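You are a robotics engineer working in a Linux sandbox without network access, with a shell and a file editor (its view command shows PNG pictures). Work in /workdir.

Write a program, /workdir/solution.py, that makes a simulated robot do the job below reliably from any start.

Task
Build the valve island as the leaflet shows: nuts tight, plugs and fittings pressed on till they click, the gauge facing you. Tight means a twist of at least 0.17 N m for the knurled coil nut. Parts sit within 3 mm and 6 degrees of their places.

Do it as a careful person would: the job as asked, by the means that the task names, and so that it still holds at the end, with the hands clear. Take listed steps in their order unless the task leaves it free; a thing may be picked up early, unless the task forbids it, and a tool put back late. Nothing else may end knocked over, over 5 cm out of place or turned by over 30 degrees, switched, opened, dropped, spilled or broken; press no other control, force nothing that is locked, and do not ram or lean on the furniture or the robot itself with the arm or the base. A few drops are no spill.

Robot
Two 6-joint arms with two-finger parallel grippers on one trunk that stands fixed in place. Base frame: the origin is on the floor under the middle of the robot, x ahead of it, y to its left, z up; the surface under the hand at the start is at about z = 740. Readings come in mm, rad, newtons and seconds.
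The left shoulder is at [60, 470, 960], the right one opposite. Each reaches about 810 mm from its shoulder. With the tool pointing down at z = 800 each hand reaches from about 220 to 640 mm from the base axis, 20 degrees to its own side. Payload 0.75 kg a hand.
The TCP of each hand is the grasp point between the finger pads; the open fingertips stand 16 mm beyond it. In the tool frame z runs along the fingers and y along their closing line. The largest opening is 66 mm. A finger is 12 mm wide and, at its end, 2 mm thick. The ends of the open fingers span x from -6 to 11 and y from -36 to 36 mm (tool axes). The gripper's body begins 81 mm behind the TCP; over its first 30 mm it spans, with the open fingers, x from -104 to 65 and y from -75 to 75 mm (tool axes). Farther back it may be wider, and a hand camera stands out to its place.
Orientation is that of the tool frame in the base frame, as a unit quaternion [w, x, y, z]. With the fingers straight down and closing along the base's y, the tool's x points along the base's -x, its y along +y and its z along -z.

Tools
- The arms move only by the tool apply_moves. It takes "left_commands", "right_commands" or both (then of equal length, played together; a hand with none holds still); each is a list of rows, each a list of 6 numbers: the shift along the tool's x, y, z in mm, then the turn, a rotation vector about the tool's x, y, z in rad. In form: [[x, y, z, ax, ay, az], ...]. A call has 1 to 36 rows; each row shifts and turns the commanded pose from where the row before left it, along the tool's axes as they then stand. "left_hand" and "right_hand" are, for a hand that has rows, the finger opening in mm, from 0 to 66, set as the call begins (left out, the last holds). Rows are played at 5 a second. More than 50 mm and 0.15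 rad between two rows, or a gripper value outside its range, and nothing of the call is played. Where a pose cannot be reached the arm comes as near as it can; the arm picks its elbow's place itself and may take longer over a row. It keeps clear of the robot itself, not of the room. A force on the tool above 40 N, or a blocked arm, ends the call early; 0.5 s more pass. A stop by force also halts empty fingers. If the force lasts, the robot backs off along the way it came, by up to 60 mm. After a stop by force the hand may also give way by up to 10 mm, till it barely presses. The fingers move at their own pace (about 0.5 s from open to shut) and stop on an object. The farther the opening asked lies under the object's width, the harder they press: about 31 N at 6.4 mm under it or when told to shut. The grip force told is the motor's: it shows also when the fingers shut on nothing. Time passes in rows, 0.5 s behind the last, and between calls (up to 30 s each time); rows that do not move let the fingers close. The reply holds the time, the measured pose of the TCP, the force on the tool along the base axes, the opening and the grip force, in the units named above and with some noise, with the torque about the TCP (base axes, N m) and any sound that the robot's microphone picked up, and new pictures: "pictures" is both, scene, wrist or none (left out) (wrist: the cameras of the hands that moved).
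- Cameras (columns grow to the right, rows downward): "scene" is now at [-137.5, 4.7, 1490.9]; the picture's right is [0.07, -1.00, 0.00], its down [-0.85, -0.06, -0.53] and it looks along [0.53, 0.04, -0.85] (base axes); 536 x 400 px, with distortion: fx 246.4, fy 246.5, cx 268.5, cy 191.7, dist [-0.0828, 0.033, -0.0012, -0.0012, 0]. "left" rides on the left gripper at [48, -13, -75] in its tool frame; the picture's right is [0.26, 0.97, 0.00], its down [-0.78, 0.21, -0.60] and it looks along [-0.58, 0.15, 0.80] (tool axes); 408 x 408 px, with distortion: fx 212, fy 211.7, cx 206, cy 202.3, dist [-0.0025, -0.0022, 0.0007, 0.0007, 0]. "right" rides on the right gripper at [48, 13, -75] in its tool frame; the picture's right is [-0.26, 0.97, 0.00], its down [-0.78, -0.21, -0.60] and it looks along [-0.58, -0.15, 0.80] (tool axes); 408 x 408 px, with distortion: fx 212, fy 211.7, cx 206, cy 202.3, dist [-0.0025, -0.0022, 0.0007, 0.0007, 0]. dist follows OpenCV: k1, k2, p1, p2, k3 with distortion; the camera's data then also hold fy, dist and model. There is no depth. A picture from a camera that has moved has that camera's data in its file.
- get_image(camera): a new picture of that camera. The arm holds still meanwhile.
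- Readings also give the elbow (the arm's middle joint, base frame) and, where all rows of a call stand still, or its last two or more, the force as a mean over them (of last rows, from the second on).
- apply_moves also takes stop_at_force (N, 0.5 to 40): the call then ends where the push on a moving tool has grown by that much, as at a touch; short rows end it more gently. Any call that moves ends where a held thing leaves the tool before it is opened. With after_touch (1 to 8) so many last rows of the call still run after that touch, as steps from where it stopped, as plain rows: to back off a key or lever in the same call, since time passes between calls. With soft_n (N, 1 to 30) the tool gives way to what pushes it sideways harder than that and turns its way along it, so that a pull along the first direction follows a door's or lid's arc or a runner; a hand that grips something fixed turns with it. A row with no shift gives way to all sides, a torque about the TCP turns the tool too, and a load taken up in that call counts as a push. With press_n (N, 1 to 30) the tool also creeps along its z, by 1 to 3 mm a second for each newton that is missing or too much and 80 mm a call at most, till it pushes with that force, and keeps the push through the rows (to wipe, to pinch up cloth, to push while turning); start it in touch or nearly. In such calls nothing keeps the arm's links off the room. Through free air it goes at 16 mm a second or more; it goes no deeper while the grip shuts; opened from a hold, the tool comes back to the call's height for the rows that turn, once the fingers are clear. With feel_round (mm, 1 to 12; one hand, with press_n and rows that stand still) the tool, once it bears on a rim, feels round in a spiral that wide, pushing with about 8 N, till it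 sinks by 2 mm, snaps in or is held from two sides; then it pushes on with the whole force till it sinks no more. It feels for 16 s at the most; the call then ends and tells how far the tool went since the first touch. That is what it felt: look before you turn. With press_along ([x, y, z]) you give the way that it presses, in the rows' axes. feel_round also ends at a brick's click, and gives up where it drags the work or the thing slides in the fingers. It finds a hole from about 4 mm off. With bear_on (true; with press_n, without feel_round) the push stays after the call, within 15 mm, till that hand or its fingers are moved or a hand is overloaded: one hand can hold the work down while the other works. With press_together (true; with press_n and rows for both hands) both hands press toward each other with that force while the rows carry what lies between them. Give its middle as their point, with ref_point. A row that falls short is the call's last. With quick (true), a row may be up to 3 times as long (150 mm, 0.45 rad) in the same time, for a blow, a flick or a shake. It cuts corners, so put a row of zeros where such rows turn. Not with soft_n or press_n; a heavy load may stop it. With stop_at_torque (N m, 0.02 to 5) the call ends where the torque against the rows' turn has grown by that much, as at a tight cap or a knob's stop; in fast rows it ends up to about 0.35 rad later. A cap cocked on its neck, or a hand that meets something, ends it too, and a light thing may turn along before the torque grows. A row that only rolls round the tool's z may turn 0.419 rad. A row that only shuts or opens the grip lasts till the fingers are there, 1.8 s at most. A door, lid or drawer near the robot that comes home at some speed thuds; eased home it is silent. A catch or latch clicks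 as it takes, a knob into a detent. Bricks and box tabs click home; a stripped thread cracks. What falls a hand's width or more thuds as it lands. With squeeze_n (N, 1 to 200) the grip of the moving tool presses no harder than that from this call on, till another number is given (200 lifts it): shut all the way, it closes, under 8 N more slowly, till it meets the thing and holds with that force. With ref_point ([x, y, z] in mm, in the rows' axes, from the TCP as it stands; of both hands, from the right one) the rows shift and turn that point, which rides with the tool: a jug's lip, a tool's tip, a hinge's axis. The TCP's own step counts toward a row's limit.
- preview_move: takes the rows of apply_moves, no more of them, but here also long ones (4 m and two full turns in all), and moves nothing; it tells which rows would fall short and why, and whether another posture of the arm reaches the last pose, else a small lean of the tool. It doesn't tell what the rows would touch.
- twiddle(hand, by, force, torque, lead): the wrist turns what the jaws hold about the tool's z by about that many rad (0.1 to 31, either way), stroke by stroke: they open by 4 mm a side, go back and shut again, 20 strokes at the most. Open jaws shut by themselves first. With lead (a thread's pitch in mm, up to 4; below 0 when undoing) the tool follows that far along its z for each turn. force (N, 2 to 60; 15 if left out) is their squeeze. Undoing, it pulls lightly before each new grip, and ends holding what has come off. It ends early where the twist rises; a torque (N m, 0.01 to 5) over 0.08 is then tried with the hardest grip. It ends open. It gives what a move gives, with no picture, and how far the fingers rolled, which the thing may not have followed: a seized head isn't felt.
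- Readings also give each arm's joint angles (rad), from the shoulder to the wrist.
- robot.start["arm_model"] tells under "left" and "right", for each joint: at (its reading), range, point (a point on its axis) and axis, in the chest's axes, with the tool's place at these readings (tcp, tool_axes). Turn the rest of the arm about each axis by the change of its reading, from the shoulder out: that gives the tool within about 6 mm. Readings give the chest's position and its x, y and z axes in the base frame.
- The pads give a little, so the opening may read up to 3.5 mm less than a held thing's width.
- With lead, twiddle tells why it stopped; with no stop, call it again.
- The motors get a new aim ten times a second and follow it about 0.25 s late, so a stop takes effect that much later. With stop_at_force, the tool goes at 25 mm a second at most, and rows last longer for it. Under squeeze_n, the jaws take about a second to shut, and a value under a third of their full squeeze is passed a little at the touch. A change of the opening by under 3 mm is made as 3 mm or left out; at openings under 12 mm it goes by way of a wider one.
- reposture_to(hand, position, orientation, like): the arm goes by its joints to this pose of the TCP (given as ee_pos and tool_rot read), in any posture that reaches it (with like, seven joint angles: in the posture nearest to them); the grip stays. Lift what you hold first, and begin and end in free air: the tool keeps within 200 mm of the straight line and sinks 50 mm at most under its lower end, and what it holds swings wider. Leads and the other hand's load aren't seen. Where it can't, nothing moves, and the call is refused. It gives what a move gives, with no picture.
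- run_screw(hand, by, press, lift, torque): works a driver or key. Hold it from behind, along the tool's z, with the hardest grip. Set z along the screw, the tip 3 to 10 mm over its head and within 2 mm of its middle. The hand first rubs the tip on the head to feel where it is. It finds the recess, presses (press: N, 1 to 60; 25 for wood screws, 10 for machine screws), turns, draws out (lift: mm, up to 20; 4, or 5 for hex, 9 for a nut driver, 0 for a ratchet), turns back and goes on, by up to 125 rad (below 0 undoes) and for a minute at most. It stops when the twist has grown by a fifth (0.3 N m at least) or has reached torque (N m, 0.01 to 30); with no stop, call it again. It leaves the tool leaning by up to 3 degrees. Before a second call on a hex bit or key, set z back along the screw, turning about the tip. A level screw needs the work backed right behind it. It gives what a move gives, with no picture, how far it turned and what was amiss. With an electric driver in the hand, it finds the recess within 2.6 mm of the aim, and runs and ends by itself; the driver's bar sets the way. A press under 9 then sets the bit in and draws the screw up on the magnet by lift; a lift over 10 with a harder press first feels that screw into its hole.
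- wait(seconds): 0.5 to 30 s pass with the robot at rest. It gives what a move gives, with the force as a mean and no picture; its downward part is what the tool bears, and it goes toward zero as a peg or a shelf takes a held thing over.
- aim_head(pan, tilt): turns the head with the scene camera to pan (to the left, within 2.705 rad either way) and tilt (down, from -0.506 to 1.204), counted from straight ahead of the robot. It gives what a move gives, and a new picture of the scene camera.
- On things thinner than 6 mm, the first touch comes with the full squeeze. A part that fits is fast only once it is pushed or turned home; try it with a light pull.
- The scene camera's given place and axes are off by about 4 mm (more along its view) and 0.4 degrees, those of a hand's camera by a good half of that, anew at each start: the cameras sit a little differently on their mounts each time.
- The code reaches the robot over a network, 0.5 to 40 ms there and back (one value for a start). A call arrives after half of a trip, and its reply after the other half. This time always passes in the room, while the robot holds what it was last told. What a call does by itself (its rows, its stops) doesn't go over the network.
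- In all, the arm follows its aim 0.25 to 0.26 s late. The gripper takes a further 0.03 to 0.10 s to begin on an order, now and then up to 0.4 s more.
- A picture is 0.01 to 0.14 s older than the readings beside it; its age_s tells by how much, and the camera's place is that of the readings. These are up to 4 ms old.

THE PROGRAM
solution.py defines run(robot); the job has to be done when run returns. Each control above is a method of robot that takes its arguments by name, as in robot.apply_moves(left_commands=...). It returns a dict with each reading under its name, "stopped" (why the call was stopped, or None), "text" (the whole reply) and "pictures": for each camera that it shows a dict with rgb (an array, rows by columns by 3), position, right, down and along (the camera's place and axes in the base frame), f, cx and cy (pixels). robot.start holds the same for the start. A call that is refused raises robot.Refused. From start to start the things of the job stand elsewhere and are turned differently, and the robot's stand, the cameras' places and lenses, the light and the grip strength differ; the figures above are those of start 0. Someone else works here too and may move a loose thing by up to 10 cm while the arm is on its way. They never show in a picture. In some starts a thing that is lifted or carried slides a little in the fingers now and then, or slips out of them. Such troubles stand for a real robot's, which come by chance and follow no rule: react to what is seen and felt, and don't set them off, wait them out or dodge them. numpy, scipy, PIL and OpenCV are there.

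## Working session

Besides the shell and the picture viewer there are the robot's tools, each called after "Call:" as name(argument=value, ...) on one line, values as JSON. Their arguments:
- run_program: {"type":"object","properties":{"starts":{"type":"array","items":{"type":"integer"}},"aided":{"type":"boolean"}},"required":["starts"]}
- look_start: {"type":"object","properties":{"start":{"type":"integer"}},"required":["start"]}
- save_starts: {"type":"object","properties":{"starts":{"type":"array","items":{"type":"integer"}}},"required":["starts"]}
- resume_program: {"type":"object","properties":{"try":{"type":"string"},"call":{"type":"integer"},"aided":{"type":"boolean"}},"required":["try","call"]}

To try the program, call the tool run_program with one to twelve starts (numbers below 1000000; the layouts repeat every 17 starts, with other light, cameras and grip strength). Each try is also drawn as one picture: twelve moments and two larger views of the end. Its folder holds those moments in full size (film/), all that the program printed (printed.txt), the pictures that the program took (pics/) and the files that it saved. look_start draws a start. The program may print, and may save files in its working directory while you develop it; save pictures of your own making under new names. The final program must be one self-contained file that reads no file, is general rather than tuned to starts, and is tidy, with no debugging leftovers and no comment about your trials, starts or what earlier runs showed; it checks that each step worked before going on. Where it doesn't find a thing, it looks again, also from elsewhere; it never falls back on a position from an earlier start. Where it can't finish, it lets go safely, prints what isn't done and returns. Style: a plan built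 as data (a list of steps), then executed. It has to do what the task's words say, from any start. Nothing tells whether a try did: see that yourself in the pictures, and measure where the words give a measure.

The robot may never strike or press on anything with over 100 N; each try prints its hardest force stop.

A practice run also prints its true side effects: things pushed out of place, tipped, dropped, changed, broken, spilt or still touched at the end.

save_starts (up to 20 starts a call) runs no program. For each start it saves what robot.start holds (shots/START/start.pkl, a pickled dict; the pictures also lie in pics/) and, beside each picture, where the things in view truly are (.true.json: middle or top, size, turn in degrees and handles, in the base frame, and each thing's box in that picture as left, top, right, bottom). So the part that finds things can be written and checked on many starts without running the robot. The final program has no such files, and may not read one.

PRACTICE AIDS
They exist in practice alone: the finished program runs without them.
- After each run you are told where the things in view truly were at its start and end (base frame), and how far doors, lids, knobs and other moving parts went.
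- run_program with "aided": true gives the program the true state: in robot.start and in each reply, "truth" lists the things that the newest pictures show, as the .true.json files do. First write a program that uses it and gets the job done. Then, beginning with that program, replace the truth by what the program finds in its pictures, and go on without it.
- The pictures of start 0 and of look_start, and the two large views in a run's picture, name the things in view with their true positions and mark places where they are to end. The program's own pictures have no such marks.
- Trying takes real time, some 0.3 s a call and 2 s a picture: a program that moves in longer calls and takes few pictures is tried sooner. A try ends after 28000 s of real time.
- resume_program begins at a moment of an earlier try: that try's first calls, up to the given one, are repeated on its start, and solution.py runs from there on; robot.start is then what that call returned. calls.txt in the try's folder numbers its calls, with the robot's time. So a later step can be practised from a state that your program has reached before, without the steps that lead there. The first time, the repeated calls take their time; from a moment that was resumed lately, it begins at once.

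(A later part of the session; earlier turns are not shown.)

```bash
cd /workdir && cat src/d_arm.py src/h_run.py
```

```text
# ---------------------------------------------------------------- the arms

PAD = np.array([3.4, 0, 13.0])  # where the fingers touch what they hold, in the tool frame
CAMERA = np.array([48.0, 0, -75])


class Trouble(Exception):
    """A step did not go as planned."""


class Link:
    """The robot, its newest readings and the sounds heard."""

    def __init__(self, robot):
        self.robot, self.reading, self.sounds = robot, robot.start, []

    def call(self, tool, **arguments):
        try:
            reply = getattr(self.robot, tool)(**arguments)
        except self.robot.Refused as refusal:
            raise Trouble(f"the robot refused a move: {refusal}")
        if "left_ee_pos" in reply:
            self.reading = reply
        self.sounds += [line for line in reply.get("text", "").splitlines() if line.startswith("heard")]
        return reply

    def picture(self, camera):
        """A picture of the robot at rest."""
        self.call("wait", seconds=0.5)
        return self.call("get_image", camera=camera)["pictures"][camera]


class Arm:
    """One arm. Its pose is the true one: the readings, corrected by what its camera has seen."""

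    UPPER, BEND, FORE, HAND = math.hypot(300, 59.55), math.atan2(59.55, 300), 300.0, 199.75
    # The joints' working range: lowest, highest, and the distance from either at which strain sets in.
    RANGE = np.array([(-1.5, -0.9, 0.52, -2.3, 0.2, -2.9), (1.7, 1.22, 2.7, 2.3, 2.0, 2.9),
                      (0.2, 0.04, 0.1, 0.5, 0.2, 0.2)])
    PARKED, WORKING = np.array([0.35, 0, 1.8, 0, 1.0, 0]), np.array([0.7, 1.1, 0.8, 0, 0.6, 0])
    STIFFNESS = np.array([260, 260, 260, 115, 115, 115]) * 1000.0
    # Doubt about the joints' zeros, their flexing, the shoulder's place, the camera's mount, and
    # what is left over at any one pose.
    DOUBT = np.r_[0.03, 0.02, 0.02, 0.05, 0.04, 0.04, [0.01] * 3, 12, 12, 3, [3.0] * 3, [0.004] * 3,
                  [0.5] * 3, [0.003] * 3]

    def __init__(self, link, name):
        self.link, self.name = link, name
        self.side = 1 if name == "right" else -1
        self.shoulder = np.array([60, -470 * self.side, 960.0])
        self.told_mount = inv(self.read_pose()) @ View.told_pose(link.reading["pictures"][name])
        self.errors, self.covariance = np.zeros(len(self.DOUBT)), np.diag(self.DOUBT ** 2)
        self.aim, self.command, self.bearing = self.joints, self.joints, np.zeros(6)

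    # -- kinematics

    def chain(self, q):
        """The frames of shoulder, elbow, wrist and tool."""
        s = self.side
        shoulder = frame(self.shoulder) @ hinge(2, s * q[0]) @ hinge(1, q[1])
        elbow = shoulder @ shift(59.55, 0, 300) @ hinge(1, q[2])
        wrist = elbow @ shift(z=self.FORE) @ hinge(2, s * q[3]) @ hinge(1, q[4])
        return shoulder, elbow, wrist, wrist @ hinge(2, s * q[5]) @ shift(z=self.HAND)

    def forward(self, q):
        return self.chain(q)[3]

    def inverse(self, T):
        """Joint angles for a tool pose or an array of them; not numbers beyond the arm's length."""
        w = T[..., :3, 3] - self.HAND * T[..., :3, 2] - self.shoulder
        cos = (dot(w, w) - self.UPPER ** 2 - self.FORE ** 2) / (2 * self.UPPER * self.FORE)
        bend, waist = np.arccos(np.where(np.abs(cos) < 1, cos, np.nan)), np.arctan2(w[..., 1], w[..., 0])
        lift = (np.arctan2(np.hypot(w[..., 0], w[..., 1]), w[..., 2]) - self.BEND
                - np.arctan2(self.FORE * np.sin(bend), self.UPPER + self.FORE * cos))
        c, s = np.cos(waist)[..., None], np.sin(waist)[..., None]
        out, y = c * T[..., 0, :3] + s * T[..., 1, :3], c * T[..., 1, :3] - s * T[..., 0, :3]
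        c, s = np.cos(lift + bend + self.BEND)[..., None], np.sin(lift + bend + self.BEND)[..., None]
        x, z = c * out - s * T[..., 2, :3], s * out + c * T[..., 2, :3]
        return np.stack([self.side * waist, lift, bend + self.BEND, self.side * np.arctan2(y[..., 2], x[..., 2]),
                         np.arccos(np.clip(z[..., 2], -1, 1)), self.side * np.arctan2(z[..., 1], -z[..., 0])], -1)

    def bent(self, q, errors):
        """The true joint angles at these readings."""
        shoulder, elbow, wrist, tool = self.chain(q)
        true = q + errors[:6]
        for joint, f, flex in zip((1, 2, 4), (shoulder, elbow, wrist), errors[6:9]):
            true[joint] += flex * ((tool[0, 3] - f[0, 3]) * f[1, 1] - (tool[1, 3] - f[1, 3]) * f[0, 1]) / 500
        return true

    def true_pose(self, q, errors=None):
        errors = self.errors if errors is None else errors
        return frame(errors[9:12]) @ self.forward(self.bent(q, errors)) @ untwist(errors[18:24])

    def solve(self, T):
        """The readings at which the tool truly has this pose."""
        bare = frame(-self.errors[9:12]) @ T @ inv(untwist(self.errors[18:24]))
        q = true = self.inverse(bare)
        if np.isnan(true).any():
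            raise Trouble(f"a pose is out of the {self.name} arm's reach")
        for _ in range(2):
            q = q + true - self.bent(q, self.errors)
        return q

    def strain(self, tools):
        """A cost for each tool pose that grows toward the ends of the arm's working range."""
        q = self.inverse(frame(-self.errors[9:12]) @ tools) + self.WORKING - self.bent(self.WORKING, self.errors)
        spare = np.nan_to_num(np.minimum(q - self.RANGE[0], self.RANGE[1] - q) / self.RANGE[2], nan=-1.0)
        return np.where(spare.min(-1) > 0, 3 * np.exp(-np.abs(spare)).sum(-1), np.inf)

    def jacobian(self, q, point):
        """Motion of a point of the tool, and turn of the tool, for each joint's turn."""
        shoulder, elbow, wrist, tool = self.chain(q)
        axes = np.array([self.side * Z, shoulder[:3, 1], elbow[:3, 1], self.side * elbow[:3, 2], wrist[:3, 1],
                         self.side * wrist[:3, 2]])
        pivots = np.array([f[:3, 3] for f in (shoulder, shoulder, elbow, wrist, wrist, wrist)])
        return np.vstack([np.cross(axes, apply(tool, point) - pivots).T, axes.T])

    # -- readings

    def read(self, key):
        return np.array(self.link.reading[f"{self.name}_{key}"], float)

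    def read_pose(self):
        w, x, y, z = self.read("tool_rot")
        told = Rotation.from_quat([x, y, z, w]).as_matrix()
        reckoned = self.forward(np.delete(self.read("joint angles"), 2))[:3, :3]
        return frame(self.read("ee_pos"), told @ rot(0.6 * rotvec(told.T @ reckoned)))

    @property
    def joints(self):
        q = np.delete(self.read("joint angles"), 2)
        miss = self.read("ee_pos") - self.forward(q)[:3, 3]
        slopes = self.jacobian(q, np.zeros(3))[:3]
        return q + slopes.T @ np.linalg.solve(slopes @ slopes.T + 100 ** 2 * np.eye(3), miss)

    @property
    def pose(self):
        return self.true_pose(self.joints)

    @property
    def opening(self):
        return float(self.read("gripper_width"))

    # -- the camera, and calibration by it

    def mount(self, errors=None):
        return self.told_mount @ untwist((self.errors if errors is None else errors)[12:18])

    def fingers(self):
        return finger_shape(round(self.opening, 1)), self.pose

    def view(self, picture=None):
        picture = self.link.picture(self.name) if picture is None else picture
        return View(picture, self.pose @ self.mount(), [self.fingers()])

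    def forget_local_error(self):
        self.errors[18:], self.covariance[18:], self.covariance[:, 18:] = 0, 0, 0
        self.covariance[18:, 18:] = np.diag(self.DOUBT[18:] ** 2)

    def learn(self, miss_at, information):
        """Kalman update. miss_at gives, for a set of errors, the miss that a picture has measured."""
        nudges = np.diag(self.DOUBT * 1e-3)
        errors = self.errors
        for _ in range(2):
            miss = miss_at(errors)
            slopes = np.stack([(miss_at(errors + d) - miss) / d.max() for d in nudges], 1)
            noise = np.linalg.inv(information + np.diag([1e-4] * 3 + [1.0] * 3))
            gain = self.covariance @ slopes.T @ np.linalg.inv(slopes @ self.covariance @ slopes.T + noise)
            errors = self.errors - gain @ (miss + slopes @ (self.errors - errors))
        self.errors, self.covariance = errors, self.covariance - gain @ slopes @ self.covariance

    def calibrate_mount(self, view):
        """Find where the camera sits, from the outline of the open fingers."""
        shape, tool = self.fingers()
        seen = fit(view, shape, tool, (3, 3, 3, 0.25, 0.25, 0.25), reaches=(12, 10, 8, 6, 4, 3, 2, 2))
        if seen.share > 0.6:
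            in_camera = inv(view.pose) @ seen.pose
            self.learn(lambda e: twist(inv(self.mount(e) @ in_camera)), seen.information / 4)
        return seen.share > 0.6

    # -- motion

    def move(self, tool, **arguments):
        """Make a call that moves the arm. Returns False if it was ended by the torque asked for."""
        stopped = self.link.call(tool, **arguments)["stopped"]
        if stopped:
            self.aim, self.command, self.bearing = self.joints, self.joints, np.zeros(6)
            if "stop_at_torque" not in arguments or "torque" not in stopped:
                raise Trouble(f"the {self.name} arm was {stopped}")
        return not stopped

    def play(self, commands, opening=None, **options):
        """Send joint commands as rows."""
        rows, last = [], self.command
        for q in commands:
            span = twist(inv(self.forward(last)) @ self.forward(q))
            count = math.ceil(max(norm(span[:3]) / 42, norm(span[3:]) / 0.145,
                                  np.abs(q - last).max() / 0.35, 1e-9))
            poses = [self.forward(last + (q - last) * k / count) for k in range(count + 1)]
            rows += [twist(inv(a) @ b).tolist() for a, b in zip(poses, poses[1:])]
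            last = q
        if opening is not None:
            options[self.name + "_hand"] = float(opening)
        for first in range(0, len(rows), 36):
            if not self.move("apply_moves", **{self.name + "_commands": rows[first:first + 36]}, **options):
                return False
        self.command = last
        return True

    def anchor(self):
        """Make the commanded pose a known one, without moving; for free air only."""
        self.aim, self.bearing = self.joints, np.zeros(6)
        q = self.lead(self.aim)
        tool = self.forward(q)
        x, y, z, w = Rotation.from_matrix(tool[:3, :3]).as_quat()
        self.move("reposture_to", hand=self.name, position=tool[:3, 3].tolist(), orientation=[w, x, y, z],
                  like=np.insert(q, 2, 0).tolist())
        self.command = q

    def lead(self, q):
        """The command that brings the soft joints to q, against their sag and their friction."""
        lever = self.jacobian(q, (0, 0, -120))[2] / -500
        lever[1] += 0.3 * math.sin(q[1] + self.BEND)
        sag = lever * (0, 17, 17, 37, 40, 0)
        friction = np.array([4.8, 2 + 9.3 * lever[1], 7, 3, 1.8, 5.3])
        return q + (self.bearing * friction - sag) / 1000

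    def follow(self, path, push=0.0, **options):
        """Go through these joint angles, pushing down with so many newtons."""
        commands = []
        for q in path:
            self.bearing = np.clip(self.bearing + (q - self.aim) / 0.002, -1, 1)
            commands.append(self.lead(q) - push * self.jacobian(q, PAD)[2] / self.STIFFNESS)
            self.aim = q
        return self.play(commands, **options)

    def go(self, goal, step=12.0, **options):
        """Go straight to a pose, and come to rest there."""
        start = self.pose
        distance, angle = gap(start, goal)
        count = math.ceil(max(distance / step, 3 * angle / step, 1e-9))
        self.follow([self.solve(blend(start, goal, k / count)) for k in (*range(1, count + 1), count)], **options)

    def miss(self, goal):
        return apply(self.pose, PAD) - apply(goal, PAD)

    def close_in(self, goal, miss):
        """Go a short way to a pose, making up for the miss that the soft joints have shown."""
        trim = np.zeros(3)
        for _ in range(2):
            trim -= 0.7 * miss * (1, 1, 0.5)
            self.go(frame(trim) @ goal, 5)
            miss = self.miss(goal)
            note("  miss", miss)
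            if norm(miss) < 2 or miss[2] > 6:
                break

    def grip(self, opening):
        self.play([self.command] * 2, opening)


# ---------------------------------------------------------------- the plan

# A step acts on a named part of some kind, whose place is given on another part or on the manifold.
Step = namedtuple("Step", "action name kind base place")


def leaflet():
    """The steps of the leaflet, in its order."""
    plan = [Step("fit", f"{colour} valve", f"{colour} valve", None, shift(POST_X, y)) for colour, y in STATIONS.items()]
    plan += [Step("fit", f"{colour} coil", "coil", f"{colour} valve", shift(z=VALVE_TOP)) for colour in STATIONS]
    plan += [Step(action, f"{colour} nut", "nut", f"{colour} valve", shift(z=COIL_TOP))
             for colour in STATIONS for action in ("fit", "tighten")]
    plan += [Step("fit", f"{colour} plug", "plug", f"{colour} coil", shift(TAB_X - POST_X + 0.5, 0, LEDGE_TOP - VALVE_TOP - 0.4))
             for colour in STATIONS]
    plan += [Step("fit", f"{port} {kind}", kind, None, shift(*PORTS[port], PORT_TOP - 11))
             for port, kind in (("rear left", "silencer"), ("front left", "silencer"),
                                ("front right", "elbow"), ("rear right", "gauge"))]
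    return plan


def run(robot):
    plan, worker = leaflet(), Worker(robot)
    try:
        worker.survey(["block"] + [step.kind for step in plan if step.action == "fit"])
        while plan:
            worker.carry_out(plan[0])
            plan.pop(0)
    except Trouble as trouble:
        print(f"Stopped: {trouble}.")
        print("Not done: " + ", ".join(f"{step.action} {step.name}" for step in plan) + ".")
    else:
        print("The valve island is built.")
    worker.retire()
```

```bash
cd /workdir && cat src/f_plan.py; cat tmp/r.py; cat dev/dbg.py
```

```text
# ---------------------------------------------------------------- choosing grasps and ways

PLAYS = 9.0, 6.5, 4.0  # how much wider than a part the fingers open, as there is room
HOVER = 38.0  # the height over a grasp from which the hand looks at the part
REGRASP = 9.0  # the cost of setting a part down and taking it anew
DOWN = frame(rotation=np.diag([-1.0, 1, -1]))


def leaning(azimuth, lean, roll):
    """The tool pointing down, leaning toward an azimuth, rolled about its fingers (degrees)."""
    return turn(Z, azimuth) @ turn(Y, -lean) @ DOWN @ turn(Z, roll)


@functools.lru_cache(maxsize=None)
def hand_points(opening):
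    """Points on the hand in the tool frame, and the grade of the margin that each needs."""
    points = []
    for side, share in itertools.product((1, -1), (0, 0.06, 0.12, 0.18, 0.25, 0.32, 0.42, 0.54, 0.68, 0.84, 1)):
        xs, ys = np.linspace(-1.5 - 23.1 * share, 8.4 + 14.6 * share, 3), np.linspace(6 * share, 1.7 + 27 * share, 3)
        points += [(xs[i], side * (opening / 2 + ys[j]), 16.2 - 66.2 * share, 1 + (share > 0.3))
                   for i, j in ((0, 0), (2, 0), (0, 2), (2, 2), (1, 2), (0, 1), (2, 1))[:7 if share > 0.3 else 5]]
    points += itertools.product((-22, 27), np.outer((1, -1), opening / 2 + np.array([7, 16, 26])).flat, (-56, -68), [2])
    points += itertools.product((-40, 0, 40), np.linspace(-75, 75, 9), [-81], [3])
    points += itertools.product((-40, 40), np.linspace(-75, 75, 9), [-111], [3])
    points += itertools.product([65], (-32, -11, 11, 32), (-78, -111), [3])
    points += itertools.product((-104, -83, -62), (-22, 0, 22), (-98, -135), [3])
    points += itertools.product((-45, 45), (-30, 0, 30), (-155, -200), [3])
    points = np.array(points, np.float32)
    return points[:, :3], points[:, 3].astype(int)


class Terrain:
    """The heights on the table, widened by margins of six grades."""

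    SIDEWAYS, UPWARD = (0, 1, 2, 4, 8, 16), np.array([0, 0.5, 1.5, 3.5, 7, 14], np.float32)

    def __init__(self, heights):
        self.heights, maps = heights, [heights]
        for more in np.diff(self.SIDEWAYS, prepend=0):
            maps.append(cv2.dilate(maps[-1], disk(more)))
        self.maps = np.array(maps[1:]).reshape(len(self.SIDEWAYS), -1)

    def room(self, tools, points, *gradings):
        """For each grading of the points and each tool pose: the least height left over."""
        x, y, z = np.float32(tools[:, :3]).transpose(1, 0, 2) @ np.float32(np.c_[points, np.ones(len(points))].T)
        i, j = (np.clip(v - corner + 0.5, 0, size - 1).astype(np.int32)
                for v, corner, size in zip((x, y), Bench.CORNER.tolist(), Bench.CELLS.tolist()))
        cells = i * int(Bench.CELLS[1]) + j
        return [(z - TABLE - self.maps[grades, cells] - self.UPWARD[grades]).min(1) for grades in gradings]

    def crowding(self, tools, width):
        """A cost for each tool pose round a part of this width that grows as the hand comes near things."""
        points, grades = hand_points(width + PLAYS[0])
        cost = np.zeros(len(tools))
        for first in range(0, len(tools), 1000):
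            rooms = self.room(tools[first:first + 1000], points, grades, grades + 1, grades + 2)
            cost[first:first + 1000] = (4, 3, 1) @ (np.array(rooms) < 0)
        tight = np.flatnonzero(cost > 7)
        points, grades = hand_points(width + PLAYS[-1])
        spare, bare = self.room(tools[tight], points, grades, grades - 1)
        cost[tight] += np.where(bare < 0, np.inf, 25 * (spare < 0))
        return cost

    def opening(self, tool, width):
        """How far the fingers can open round a part."""
        return width + next((play for play in PLAYS if self.room(tool[None], *hand_points(width + play))[0] > 0), PLAYS[-1])

    def way(self, arm, goal, points):
        """Joint angles from where the arm is to a goal, in the lowest arc that keeps the points clear."""
        start = arm.joints

        def arc(rise, count):
            u = np.arange(1, count + 1)[:, None] / count
            return start + ease(u) * (goal - start) - rise * np.sin(np.pi * u) * np.eye(6)[1]

        for rise in (0, 0.03, 0.06, 0.1, 0.15, 0.22, 0.3):
            tools = np.array([arm.true_pose(q) for q in (start, *arc(rise, 50))])
            tips = tools[:, :2, :3] @ PAD + tools[:, :2, 3]
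            away = np.minimum(*(norm(tips - tips[end]) + 40 * norm(tools[:, :2, 1] - tools[end, :2, 1]) for end in (0, -1)))
            rooms = self.room(tools, points, *(np.full(len(points), grade) for grade in (2, 3, 4, 5)))
            if all((room[away > 2 * margin] > 0).all() for room, margin in zip(rooms, self.SIDEWAYS[2:])):
                break
        return arc(rise, int(np.abs(goal - start).max() / 0.11 + 30 * rise) + 5)

    def vantage(self, arms, point, distance, tilt, azimuth=0, rolls=(0, 180)):
        """An arm and a tool pose from which the camera sees a point beyond the fingertips."""
        best = np.inf, None, None
        for arm in arms:
            tools = np.array([leaning(*angles) for angles in itertools.product(range(-90, 91, 10), range(0, 61, 5), rolls)])
            sights = tools[:, :3, :3] @ unit(arm.told_mount[:3, 2] + 0.8 * Z)
            tools[:, :3, 3] = point - distance * sights - tools[:, :3, :3] @ arm.told_mount[:3, 3]
            wanted = (turn(Z, azimuth) @ turn(Y, -tilt))[:3, :3] @ -Z
            cost = arm.strain(tools) + self.crowding(shift(z=-20) @ tools, 60) + 15 * norm(sights - wanted) ** 2
            if cost.min() < best[0]:
                best = cost.min(), arm, tools[cost.argmin()]
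        if best[1] is None:
            raise Trouble("there is no place to look from")
        return best[1:]

    def stroke(self, arms, pivot, width):
        """For turning a nut about an upright pivot: the arm, the tool pose at azimuth zero, and the
        azimuths of the longest stroke that is free."""
        azimuths, best = np.arange(130, -131, -4), (0, None, None, None)
        turns = np.array([pivot @ turn(Z, a) for a in azimuths])
        for arm, lean, roll in itertools.product(arms, range(20, 58, 3), (0, 180)):
            grasp = leaning(0, lean, roll) @ frame(-PAD)
            cost = (np.maximum(arm.strain(turns @ grasp), arm.strain(shift(z=30) @ turns @ grasp))
                    + self.crowding(turns @ grasp, width))
            for first, count in itertools.product(range(len(azimuths)), range(6, 27, 2)):
                run = cost[first:first + count]
                worth = len(run) / (8 + run.max() + roll / 90)
                if worth > best[0]:
                    best = worth, arm, grasp, azimuths[first:first + count]
        if best[1] is None:
            raise Trouble("there is no room to turn the nut")
        return best[1], best[2], np.linspace(best[3][0], best[3][-1], len(best[3]) // 2 + 1)


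@functools.lru_cache(maxsize=None)
def grasps_of(kind):
    """All tool poses that grip a kind, in its frame; for each the part's width and the drawback."""
    found = []
    for (point, axis, width, drawback), side in itertools.product(KINDS[kind].grips, (1, -1)):
        ahead = np.cross(X, axis) if abs(axis[0]) < 0.01 else Z
        level = frame(point, np.array([np.cross(side * axis, ahead), side * axis, ahead]).T)
        for grasp in (level @ turn(Y, angle) @ frame(-PAD) for angle in range(0, 360, 4)):
            hand = apply(grasp, hand_points(width + PLAYS[0])[0])
            sight = unit(apply(grasp, CAMERA) - point)
            end_on = 30 * max(abs(sight[2]) - 0.8, 0) * KINDS[kind].round  # so seen, its pose is hard to measure
            if not any((solid.normals @ hand.T < solid.offsets[:, None] + 1).all(0).any() for solid in SHAPES[kind]):
                found.append((grasp, width, drawback + end_on))
    return [np.array(column) for column in zip(*found)]


def squeezed(kind, held, grasp):
    """A part's pose in the tool frame once the fingers have closed on it: square to them, and with
    the point of the grip midway between them."""
    axis = held[:3, :3] @ (grasp[:3, 1] if SHAPES[kind][0].barrel else grasp[:3, 1].round())
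    swing = np.cross(axis, Y)
    held = about(frame(PAD), frame(rotation=rot(unit(swing) * math.asin(norm(swing)))), held)
    return shift(y=-apply(held @ grasp, PAD)[1]) @ held


def same_as(kind, pose):
    """The poses that a thing cannot be told from."""
    return np.array([pose @ turn(Z, a) for a in (range(0, 360, 10) if KINDS[kind].round else [0])])


# One carry: the arm, the part's pose as it is taken, the tool's pose on it, its width there, the
# pose to which it goes, and whether that is its seat.
Carry = namedtuple("Carry", "cost arm start grasp width goal home")


class Route:
    """The cheapest way to bring a thing to its seat: in one carry, or by way of the table."""

    def __init__(self, bench, arms, thing, seat):
        self.arms, self.thing, self.kind = arms, thing, KINDS[thing.kind]
        self.terrain, self.seats = Terrain(bench.heights(but=thing)), same_as(thing.kind, seat)

    def cost(self, arm, grasps, widths, poses, lift=HOVER):
        """For each grasp (rows) and each pose of the part (columns): the cost of holding it so."""
        askew, steep = (grasps[:, :3, axis] @ poses[:, 2, :3].T for axis in (1, 2))
        pairs = np.nonzero((np.abs(askew) < 0.48) & (steep < -0.35))
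        tools = poses[pairs[1]] @ grasps[pairs[0]]
        value = np.maximum(arm.strain(tools), arm.strain(shift(z=lift) @ tools))
        value += 12 * askew[pairs] ** 2 + 1.5 * (1 + steep[pairs])
        for width in np.unique(widths):
            some = np.isfinite(value) & (widths[pairs[0]] == width)
            value[some] += self.terrain.crowding(tools[some], width)
        cost = np.full(steep.shape, np.inf)
        cost[pairs] = value
        return cost

    def seating(self, arm, grasps, widths):
        """The cost of each grasp at each seat; a nut needs room for its first turn."""
        cost = self.cost(arm, grasps, widths, self.seats, self.kind.mouth + 28)
        return 1.5 * (np.maximum(cost, np.roll(cost, 4, axis=1)) if self.kind.joint == "thread" else cost)

    def spots(self):
        """Poses on bare table between the arms at which the part can be set down, and their drawbacks."""
        room = cv2.distanceTransform(np.uint8(self.terrain.heights == 0), cv2.DIST_L2, 3)
        needed = np.ptp(corners_of(self.thing.kind), axis=0).max() / 2 + 12
        places = np.int32(grid(120, 200, 10)[:, :2] + (410, 0))
        free = room[tuple((places - Bench.CORNER).T)]
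        chosen = []
        for i in np.argsort(norm((places - (420, 0)) * (0.6, 1)) - 2 * np.minimum(free, needed + 25)):
            if free[i] > needed and len(chosen) < 10 and all(norm(places[i] - places[k]) > 35 for k in chosen):
                chosen.append(i)
        if not chosen:
            raise Trouble("there is no free place on the table")
        rests = list(zip(self.kind.rests, [0] + [2] * 5))[:1 if slant(self.thing.pose) < 30 else None]
        if self.thing.kind in FITTINGS:
            rests.append((Z, 3 * LAST_RESORT))  # on its stem, from which it tips over
        spots = [(shift(*places[i], TABLE) @ turn(Z, a) @ resting(self.thing.kind, up),
                  max(needed + 25 - free[i], 0) / 12 + drawback)
                 for i in chosen for a in range(0, 360, 15) for up, drawback in rests]
        return [np.array(column) for column in zip(*spots)]

    def remaining(self):
        """For each spot, the cost of getting on from there to the seat."""
        every, (spots, awkward) = grasps_of(self.thing.kind), self.spots
        grasps, widths, drawbacks = (column[every[2] < LAST_RESORT] for column in every)
        table = np.vstack([self.cost(arm, grasps, widths, spots) for arm in self.arms])
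        onward = direct = np.concatenate([self.seating(arm, grasps, widths).min(1) for arm in self.arms])
        for _ in range(5):
            remaining = (table + (onward + np.tile(drawbacks, 2))[:, None]).min(0) + REGRASP + awkward
            onward = np.minimum(direct, (table + remaining).min(1))
        return remaining

    def offer(self, arm, starts, grasps, widths, spent, home):
        """The best carry with any of these grasps, to the seat or to the table."""
        goals = self.seats if home else self.spots[0]
        rows = np.flatnonzero(np.isfinite(spent))
        if not len(rows):
            return Carry(np.inf, arm, None, None, None, None, home)
        if home:
            cost = self.seating(arm, grasps[rows], widths[rows])
        else:
            cost = self.cost(arm, grasps[rows], widths[rows], goals) + np.minimum(self.remaining, 100)
        cost += spent[rows, None]
        row, column = np.unravel_index(cost.argmin(), cost.shape)
        return Carry(cost[row, column], arm, starts[rows[row]], grasps[rows[row]], widths[rows[row]], goals[column], home)

    def first_carry(self, home):
        """The best carry that starts from where the thing lies."""
        (grasps, widths, drawbacks), starts = grasps_of(self.thing.kind), same_as(self.thing.kind, self.thing.pose)
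        offers = []
        for arm in self.arms:
            taking = self.cost(arm, grasps, widths, starts)
            offers.append(self.offer(arm, starts[taking.argmin(1)], grasps, widths, taking.min(1) + drawbacks, home))
        return min(offers, key=lambda carry: carry.cost)

    def allows(self, arm, grasp, width, pose):
        return np.isfinite(self.cost(arm, grasp[None], np.array([width]), pose[None], 10)).all()

    def carry_on(self, arm, held, width, home):
        """The best end of a carry for a part that sits in the fingers at this pose."""
        return self.offer(arm, [None], inv(held)[None], np.array([width]), np.zeros(1), home)


def choose_carry(routes):
    """The route, among those of parts of one kind, that starts best, and its first carry."""
    offers = [(route.first_carry(True), route) for route in routes]
    if min(carry.cost for carry, _ in offers) > REGRASP + 5:
        for route in sorted(routes, key=lambda route: route.thing.pose[0, 3]):
            offers.append((route.first_carry(False), route))
            if np.isfinite(offers[-1][0].cost):
                break
    carry, route = min(offers, key=lambda offer: offer[0].cost)
    if carry.cost > 100:
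        raise Trouble(f"no hand can bring the {route.thing.kind} to its place")
    return route, carry
exec(open('/workdir/dev/rv.py').read())
ims=[]
for a in sys.argv[1:]:
    run,kind,ns,xy=a.split(':');R=[restore(run,int(n)) for n in ns.split(',')];b=R[-1][2];b.missing=[kind];t0=time.time()
    views=[r[1] for r in R];b.rummage(views,kind,np.array(xy.split(','),float));print(round(time.time()-t0),'s')
    if not b.missing: ims+=[cv2.resize(overlay(v,[b.things[-1].body],v.hiding,s=5,crop=20),(360,360)) for v in views]
cv2.imwrite('/workdir/tmp/o.png',sheet(ims,3))
# ---- development harness
import pickle,time,os,traceback
np.set_printoptions(precision=2,suppress=True,linewidth=220)
DEG=np.array([1,1,1,57.3,57.3,57.3])
OUT=open('out.txt','w');CALLS=[0,0,0.0];VIEWS=[];LOG=[]
def note(*a):
    print(f'[{CALLS[0]} p{CALLS[1]} t{CALLS[2]:.0f} c{time.process_time():.0f}]',*[float(x) if isinstance(x,np.floating) else x for x in a],file=OUT,flush=True)
_call=Link.call
def _logged(self,tool,**k):
    before=self.reading;r=_call(self,tool,**k);CALLS[0]+=1;CALLS[2]=r.get('t',CALLS[2])
    if r.get('pictures'): CALLS[1]+=1
    if tool=='wait':
        mv=[np.array(r[a+'_ee_pos'])-before[a+'_ee_pos'] for a in ('left','right')];mv=max(mv,key=norm)
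        if norm(mv)>0.5: note('  settle',mv)
    extra=[l for l in r.get('text','').splitlines() if not l.startswith(('left','right','chest','head','t:','stops so','picture'))]
    if (extra and tool=='apply_moves') or r.get('stopped'): note('  >>',tool,r.get('stopped'),extra)
    LOG.append((tool,k,{a:b for a,b in r.items() if a!='pictures'}));return r
Link.call=_logged
_view=Arm.view
def _viewed(self,picture=None):
    v=_view(self,picture)
    w=WORKER[0]
    if picture is None and w.bench:
        VIEWS.append(dict(n=CALLS[1],call=CALLS[0],arm=self.name,pic={k:x for k,x in dict(rgb=v.rgb.astype('u1'),f=v.focal[0],fy=v.focal[1],cx=v.centre[0],cy=v.centre[1],dist=v.dist).items()},
            pose=v.pose,tool=self.pose,opening=self.opening,M=w.bench.pose,things=[(t.kind,t.pose) for t in w.bench.things if t is not w.load],
            fitted={k:p for k,(p,_) in w.bench.fitted.items()},load=w.load and (w.load.kind,w.held)))
    return v
Arm.view=_viewed
WORKER=[None]
_init=Worker.__init__
def _made(self,robot): WORKER[0]=self;_init(self,robot)
Worker.__init__=_made
def _state(w):
    b=w.bench
    return dict(calls=list(CALLS),arms=[{k:v for k,v in a.__dict__.items() if k!='link'} for a in w.arms],arm=w.arm and w.arm.name,M=b.pose,bare=np.packbits(b.bare>0),
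        things=[(t.kind,t.pose) for t in b.things],missing=list(b.missing),fitted={k:p for k,(p,_) in b.fitted.items()})
_carry=Worker.carry_out
def _carried(self,step):
    pickle.dump(_state(self),open(f'state_{step.action}_{step.name.replace(" ","_")}.pkl','wb'));note('=====',step.action,step.name)
    if STOP_AT and step.name==STOP_AT: raise Trouble('dev stop')
    return _carry(self,step)
Worker.carry_out=_carried
_tinit=Trouble.__init__
def _troubled(self,*a): _tinit(self,*a);note('  trouble raised:',str(a[0])[:150])
Trouble.__init__=_troubled
_take_in=Bench.take_in
def _taken(self,v):
    if not v.hiding:
        VIEWS.append(dict(n=CALLS[1],call=CALLS[0],arm='scene',pic=dict(rgb=v.rgb.astype('u1'),f=v.focal[0],fy=v.focal[1],cx=v.centre[0],cy=v.centre[1],dist=v.dist),pose=v.pose,M=self.pose,
            things=[(t.kind,t.pose) for t in self.things],fitted={k:p for k,(p,_) in self.fitted.items()},load=None))
    else: VIEWS[-1].update(pose=v.pose,tool=v.hiding[0][1])
    return _take_in(self,v)
Bench.take_in=_taken
RESUME,STOP_AT=None,None
_run=run
def _resumed(robot):
    st=pickle.load(open(RESUME,'rb'));CALLS[:]=st['calls']
    w=Worker.__new__(Worker);WORKER[0]=w;w.link=Link(robot);w.arms=[]
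    for d in st['arms']:
        a=Arm.__new__(Arm);a.__dict__.update(d);a.link=w.link;w.arms.append(a)
    w.arm=next((a for a in w.arms if a.name==st['arm']),None);w.load=w.held=w.width=w.route=None;w.viewpoints=itertools.cycle(VIEWPOINTS)
    b=w.bench=Bench(st['M'],st['missing']);b.bare=np.unpackbits(st['bare']).reshape(b.bare.shape).copy();b.things=[Thing(*t) for t in st['things']]
    plan=leaflet();kinds={s.name:s.kind for s in plan}
    for k,p in st['fitted'].items(): b.build_in(k,kinds[k],p)
    first=[f'state_{s.action}_{s.name.replace(" ","_")}.pkl' for s in plan].index(os.path.basename(RESUME))
    try:
        for s in plan[first:]: w.carry_out(s)
    except Trouble as e: print('Stopped',e)
    w.retire()
def run(robot):
    try: (_resumed if RESUME else _run)(robot)
    except Exception: note(traceback.format_exc());print('CRASH')
    finally:
        note('END');pickle.dump(VIEWS,open('views.pkl','wb'));pickle.dump(LOG,open('log.pkl','wb'))
```

```bash
cd /workdir && sed -n 1,290p src/g_skills.py
```

```text
# ---------------------------------------------------------------- the work

# Looks at the start, for the left arm (mirrored for the right): a point in the manifold's frame,
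# the distance, the tilt from the vertical, and the roll of the hand.
SURVEY = [((0, 30, 0), 270, 42, 0), ((0, 30, 0), 200, 55, 0), ((0, 50, 0), 230, 28, 180),
          ((30, 250, -15), 280, 22, 180), ((-150, 190, -15), 280, 18, 180)]
# Tilts from the vertical, and azimuths, from which a missing thing is looked for in turn.
VIEWPOINTS = [(15, 0), (35, 55), (35, -55), (45, 0), (25, 80), (25, -80), (8, 40)]
# Push (N) and rocking (degrees), one after the other for as long as a part sticks.
EASING = [(0, 1), (1, 2), (2, 2.5), (3, 3), (4, 3), (5, 3), (6, 3), (8, 3)]
GENTLE = [(0, 1), (2, 1.5), (3, 1.5), (4, 2), (6, 2), (8, 2)]
PRESSING = [(8, 1), (11, 1), (14, 1), (17, 0.7), (20, 0.7), (23, 0.5), (26, 0.5)]
PITCH, NUT_WIDTH, NUT_GRIP = 1.25, 25.0, 10.0
TIGHT = 0.2  # N m, a little more than the job asks for
ATTEMPTS = 8


class Worker:
    """Carries out steps with one arm at a time, while the other is parked."""

    def __init__(self, robot):
        self.link = Link(robot)
        self.arms = [Arm(self.link, name) for name in ("left", "right")]
        self.arm = self.bench = self.route = None
        self.viewpoints = itertools.cycle(VIEWPOINTS)
        self.load = self.held = self.width = None  # the thing in the fingers, its pose there, its width

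    @property
    def holding(self):
        return self.load is not None and self.arm.opening > self.width - 3

    # -- getting about

    def travel(self, arm, goal, opening=None):
        """Go over the things on the table to a pose or to joint angles."""
        if self.arm not in (None, arm):
            self.park()
        self.arm = arm
        arm.anchor()
        arm.forget_local_error()
        points = hand_points(round(arm.opening if opening is None else opening))[0]
        if self.load:
            points = np.vstack([points, apply(self.held, corners_of(self.load.kind))])
        heights = self.bench.heights(but=self.load) if self.bench else np.zeros(Bench.CELLS, np.uint8)
        arm.follow(Terrain(heights).way(arm, goal if goal.ndim == 1 else arm.solve(goal), points), opening=opening)

    def park(self):
        if self.arm:
            self.travel(self.arm, np.r_[Arm.PARKED[:5], np.clip(self.arm.joints[5], -2, 2)])
            self.arm = None

    def rise(self, height):
        """Go straight up, as far as the arm reaches."""
        poses = np.array([shift(z=z) @ self.arm.pose for z in np.linspace(0, height, math.ceil(height / 9) + 1)[1:]])
        reachable = self.arm.inverse(frame(-self.arm.errors[9:12]) @ poses)[:, 2] > 0.4
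        self.arm.follow([self.arm.solve(pose) for pose in poses[reachable]] or [self.arm.aim])

    # -- looking

    def register(self, view, others=(), wide=False):
        """Correct the arm's calibration by where the island shows. Returns whether it was seen."""
        arm, island, pose = self.arm, self.bench.island, self.bench.pose
        others = [*view.hiding, *others, *(thing.body for thing in self.bench.things if thing is not self.load)]
        pivot = frame(apply(view.pose, (0, 0, 130)))
        if wide:
            starts = sweep(view, island, [about(pivot, turn(Z, a), pose) for a in (-6, -3, 0, 3, 6)], grid(30, 30, 2.5), others)
            seen = max((fit(view, island, start, (10, 10, 10, 4, 4, 4), others, (8, 6, 4, 3, 2, 2), pivot, pose)
                        for start in starts), key=lambda seen: seen.count, default=Fit(pose))
        else:
            seen = fit(view, island, pose, (3, 3, 3, 1.5, 1.5, 1.5), others, (7, 5, 4, 3, 2, 2), pivot)
        note("  register", wide, round(seen.share, 2), seen.count, twist(inv(pivot) @ seen.pose @ inv(pose) @ pivot) * DEG)
        if seen.share < 0.55 or seen.count < 60:
            return False
        q, in_camera = arm.joints, inv(view.pose) @ seen.pose
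        arm.forget_local_error()
        arm.learn(lambda e: twist(inv(pivot) @ arm.true_pose(q, e) @ arm.mount(e) @ in_camera @ inv(pose) @ pivot),
                  seen.information / 4)
        view.pose, view.hiding = arm.pose @ arm.mount(), [arm.fingers()]
        return True

    def align(self, view, others=()):
        if not (self.register(view, others) or self.register(view, others, wide=True)):
            raise Trouble("the island does not show")

    def look(self, arms, point, *viewpoint, **options):
        """A picture of a point, taken with the camera of the best placed arm."""
        self.travel(*Terrain(self.bench.heights()).vantage(arms, point, *viewpoint, **options), opening=66)
        return self.arm.view()

    def overview(self):
        """A picture of the head's camera."""
        view = View(self.link.picture("scene"))
        self.bench.take_in(view)
        return view

    def survey(self, wanted):
        """Find the manifold, calibrate the arms on it, and find the loose parts."""
        for arm in self.arms:
            if not arm.calibrate_mount(arm.view(self.link.robot.start["pictures"][arm.name])):
                arm.calibrate_mount(arm.view())
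        for arm in self.arms:
            self.travel(arm, Arm.PARKED)
        self.arm = None
        for pan, tilt in ((0, 1.0), (-0.2, 0.9), (0.2, 0.9), (0, 0.7)):
            overview = View(self.link.call("aim_head", pan=pan, tilt=tilt)["pictures"]["scene"])
            pose = Bench.find_manifold(overview)
            if pose is not None:
                break
        else:
            raise Trouble("the manifold is not to be seen")
        self.bench, views = Bench(pose, wanted), [overview]
        self.bench.take_in(overview)
        for arm in self.arms:
            known = False
            for (x, y, z), distance, tilt, roll in SURVEY:
                view = self.look([arm], apply(pose, (x, -arm.side * y, z)), distance, tilt, 15 * arm.side, [roll])
                known |= self.register(view, wide=not known) or (y < 100 and self.register(view, wide=True))
                self.bench.take_in(view)
                views.append(view)
        self.bench.search(sorted(views, key=lambda view: (view is overview, view.pose[2, 2])))
        note("survey: missing", self.bench.missing)

    def look_for(self, kind):
        """Search for a missing thing: in an overview, and from several sides wherever that hints at it."""
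        self.park()
        bench, overview = self.bench, self.overview()
        known, missing = overview.covered(bench.bodies()), bench.missing.count(kind)
        hints = bench.blotches(overview, kind, known)[:4] + bench.last_seen.get(kind, [])
        if kind in FITTINGS:
            hints += [block.middle for block in bench.of_kind("block")]
        series = [(hint, []) for hint in hints]
        for viewpoint, (hint, views) in itertools.product(itertools.islice(self.viewpoints, 3), series):
            with contextlib.suppress(Trouble):
                views.append(self.look(self.arms, hint, 210, *viewpoint))
                self.register(views[-1])
                bench.take_in(views[-1])
                bench.search(views[-1:], tumbled=True)
            if bench.missing.count(kind) < missing:
                return
        for hint, views in reversed(series):
            if len(views) > 1 and bench.missing.count(kind) == missing:
                bench.rummage(views, kind, hint)

    def take_stock(self, needed):
        """Look once for whatever has gone missing, so that the hands keep clear of it, and again for
        the kind that is needed."""
        bench = self.bench
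        for kind in block_first(bench.unsought | ({needed} if not bench.of_kind(needed) else set())):
            if kind in bench.missing:
                self.look_for(kind)
        bench.unsought.clear()
        if not bench.of_kind(needed):
            raise Trouble(f"no {needed} is to be seen")

    def review(self, thing):
        """Look closely at a loose thing, and notice what else has gone from its place."""
        bench, view = self.bench, self.arm.view()
        bench.take_in(view)
        upright_round = KINDS[thing.kind].round and abs(thing.pose[2, 2]) > 0.95
        found, merit = bench.match(view, thing.kind, thing.spun(*((0,) if upright_round else (-10, 0, 10))),
                                   grid(12, 12, 1.5), but=thing)
        gone = [thing] * (merit < 0.55) + bench.vacated(view) + bench.vacated(self.overview())
        for other in gone:
            bench.lose(*bench.together(other))
        if gone:
            bench.search([view], tumbled=True)
            raise Trouble(f"the {gone[0].kind} is not where it was")
        thing.pose = found.pose

    def check_hold(self, view):
        """Measure how the load sits in the fingers, where it may have slid or swung."""
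        arm, shape = self.arm, self.load.shape
        others, pivot, pose = view.hiding + self.bench.bodies(but=self.load), arm.pose @ frame(PAD), arm.pose @ self.held

        def fitted(start):
            return fit(view, shape, start, (2, 1, 2, 3, 5, 3), others, (8, 6, 4, 3, 2, 2), pivot)

        seen = fitted(pose)
        if seen.share < 0.72:
            swings = [about(pivot, turn(Y, angle), pose) for angle in range(-45, 46, 5)]
            starts = sweep(view, shape, swings, grid(15, 0, 1.5, 15) @ pivot[:3, :3].T, others)
            rival = max(map(fitted, starts), key=lambda other: other.share, default=seen)
            seen = rival if rival.share > seen.share + 0.1 and rival.count > 0.7 * seen.count else seen
        note("  hold", round(seen.share, 2), seen.count, twist(inv(pivot) @ seen.pose @ inv(pose) @ pivot) * DEG)
        if seen.share < 0.4 or not self.holding:
            raise Trouble(f"the {self.load.kind} does not sit right in the fingers")
        self.held = inv(arm.pose) @ seen.pose

    def sight(self):
        """Measure the load and the island in one picture."""
        view = self.arm.view()
        self.check_hold(view)
        self.align(view, [(self.load.shape, self.arm.pose @ self.held)])

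    def inspect(self, step, expected, search=0.0):
        """How a part sits on the island, as an offset from its seat, or None if it does not show
        there. It is looked for at an expected height, and up to so far above and below."""
        view, shape, seat = self.arm.view(), SHAPES[step.kind], self.seat(step)
        pose = seat @ shift(z=expected)
        with self.bench.without(step.name):
            self.align(view, [(shape, pose)])
            others = view.hiding + self.bench.bodies()
            starts = [pose] + (sweep(view, shape, [pose], grid(0, 0, 1, search), others) if search else [])
            seen = max((fit(view, shape, start, (1, 1, 3, 1.5, 1.5, 4), others, (5, 4, 3, 2, 2)) for start in starts),
                       key=lambda seen: seen.count)
        note("  inspect", step.name, round(seen.share, 2), seen.count, twist(inv(seat) @ seen.pose) * DEG)
        return inv(seat) @ seen.pose if seen.share > 0.5 else None

    # -- taking and leaving

    def take(self, kind, seat, thing=None):
        """Pick up the given thing, or whichever of a kind is best placed."""
        bench = self.bench
        self.take_stock(kind)
        things = [thing] if thing in bench.things else bench.of_kind(kind)
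        route, carry = choose_carry([Route(bench, self.arms, other, seat) for other in things])
        thing = route.thing
        for _ in range(3):
            arm, thing.pose = carry.arm, carry.start
            note("take", kind, arm.name, round(carry.cost, 1), thing.pose[:3, 3], apply(carry.grasp, PAD), carry.home)
            tool = thing.pose @ carry.grasp
            self.travel(arm, shift(z=HOVER) @ tool, carry.width + PLAYS[0])
            self.review(thing)
            distance, angle = gap(tool, thing.pose @ carry.grasp)
            if distance < 15 and angle < 15 and route.allows(arm, carry.grasp, carry.width, thing.pose):
                break
            route, carry = choose_carry([Route(bench, self.arms, thing, seat)])
        else:
            raise Trouble(f"no steady grasp is found for the {kind}")
        self.route = route
        self.grasp(thing, carry)

    def grasp(self, thing, carry):
        arm, tool = self.arm, thing.pose @ carry.grasp
        opening = self.route.terrain.opening(tool, carry.width)
        above = shift(z=max(apply(thing.pose, corners_of(thing.kind))[:, 2].max() - apply(tool, PAD)[2], 8) + 9) @ tool
        arm.go(above, 6, opening=opening)
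        arm.close_in(tool, arm.miss(above))
        if arm.miss(tool)[2] > 4:
            self.bench.lose(thing)
            raise Trouble(f"the fingers do not get round the {thing.kind}")
        arm.grip(0)
        note("  shut", arm.opening, arm.read("gripper_force"))
        if not 0.68 * carry.width < arm.opening < carry.width + 3:
            self.bench.lose(thing)
            arm.grip(max(opening, arm.opening + 4))
            raise Trouble(f"the fingers have missed the {thing.kind}")
        self.load, self.width = thing, arm.opening
        self.held = squeezed(thing.kind, inv(arm.pose) @ thing.pose, carry.grasp)
        self.rise(24)

    def let_go(self):
        """Stop pushing, open the fingers as far as there is room, and withdraw them."""
        arm, thing = self.arm, self.load
        thing.pose = arm.pose @ self.held
        opening = Terrain(self.bench.heights(but=thing)).opening(arm.pose, round(self.width) + 1)
        arm.follow([arm.joints] * 2)
        self.load = None
        arm.grip(opening)
        self.rise(HOVER + 4)

    def put_down(self):
        """Set the load on the table, where it is best placed for what follows."""
        arm, thing = self.arm, self.load
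        carry = self.route.carry_on(arm, self.held, round(self.width), home=False)
        if not np.isfinite(carry.cost):
            raise Trouble(f"there is no place to set the {thing.kind} down")
        note("put down", thing.kind, carry.goal[:3, 3], round(carry.cost, 1))
        self.travel(arm, shift(z=22) @ carry.goal @ inv(self.held))
        with contextlib.suppress(Trouble):
            self.check_hold(arm.view())
        if not self.holding:
            raise Trouble(f"the {thing.kind} has slipped out")
        arm.go(shift(z=5) @ carry.goal @ inv(self.held), 6)
        arm.go(carry.goal @ inv(self.held), 2, push=2.5)
        note("  landed", twist(inv(carry.goal) @ arm.pose @ self.held) * DEG)
        x, y, z = (arm.pose @ self.held)[:3, 3]
        if z > carry.goal[2, 3] + 6:
            self.bench.distrust(apply(carry.goal, middle_of(thing.kind)))
            self.route = Route(self.bench, self.arms, thing, self.route.seats[0])
            self.rise(25)
            raise Trouble(f"something lies where the {thing.kind} was to be set down")
        self.let_go()
        thing.pose = frame((x, y, carry.goal[2, 3]), carry.goal[:3, :3])

    # -- putting parts on

    def seat(self, step):
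```

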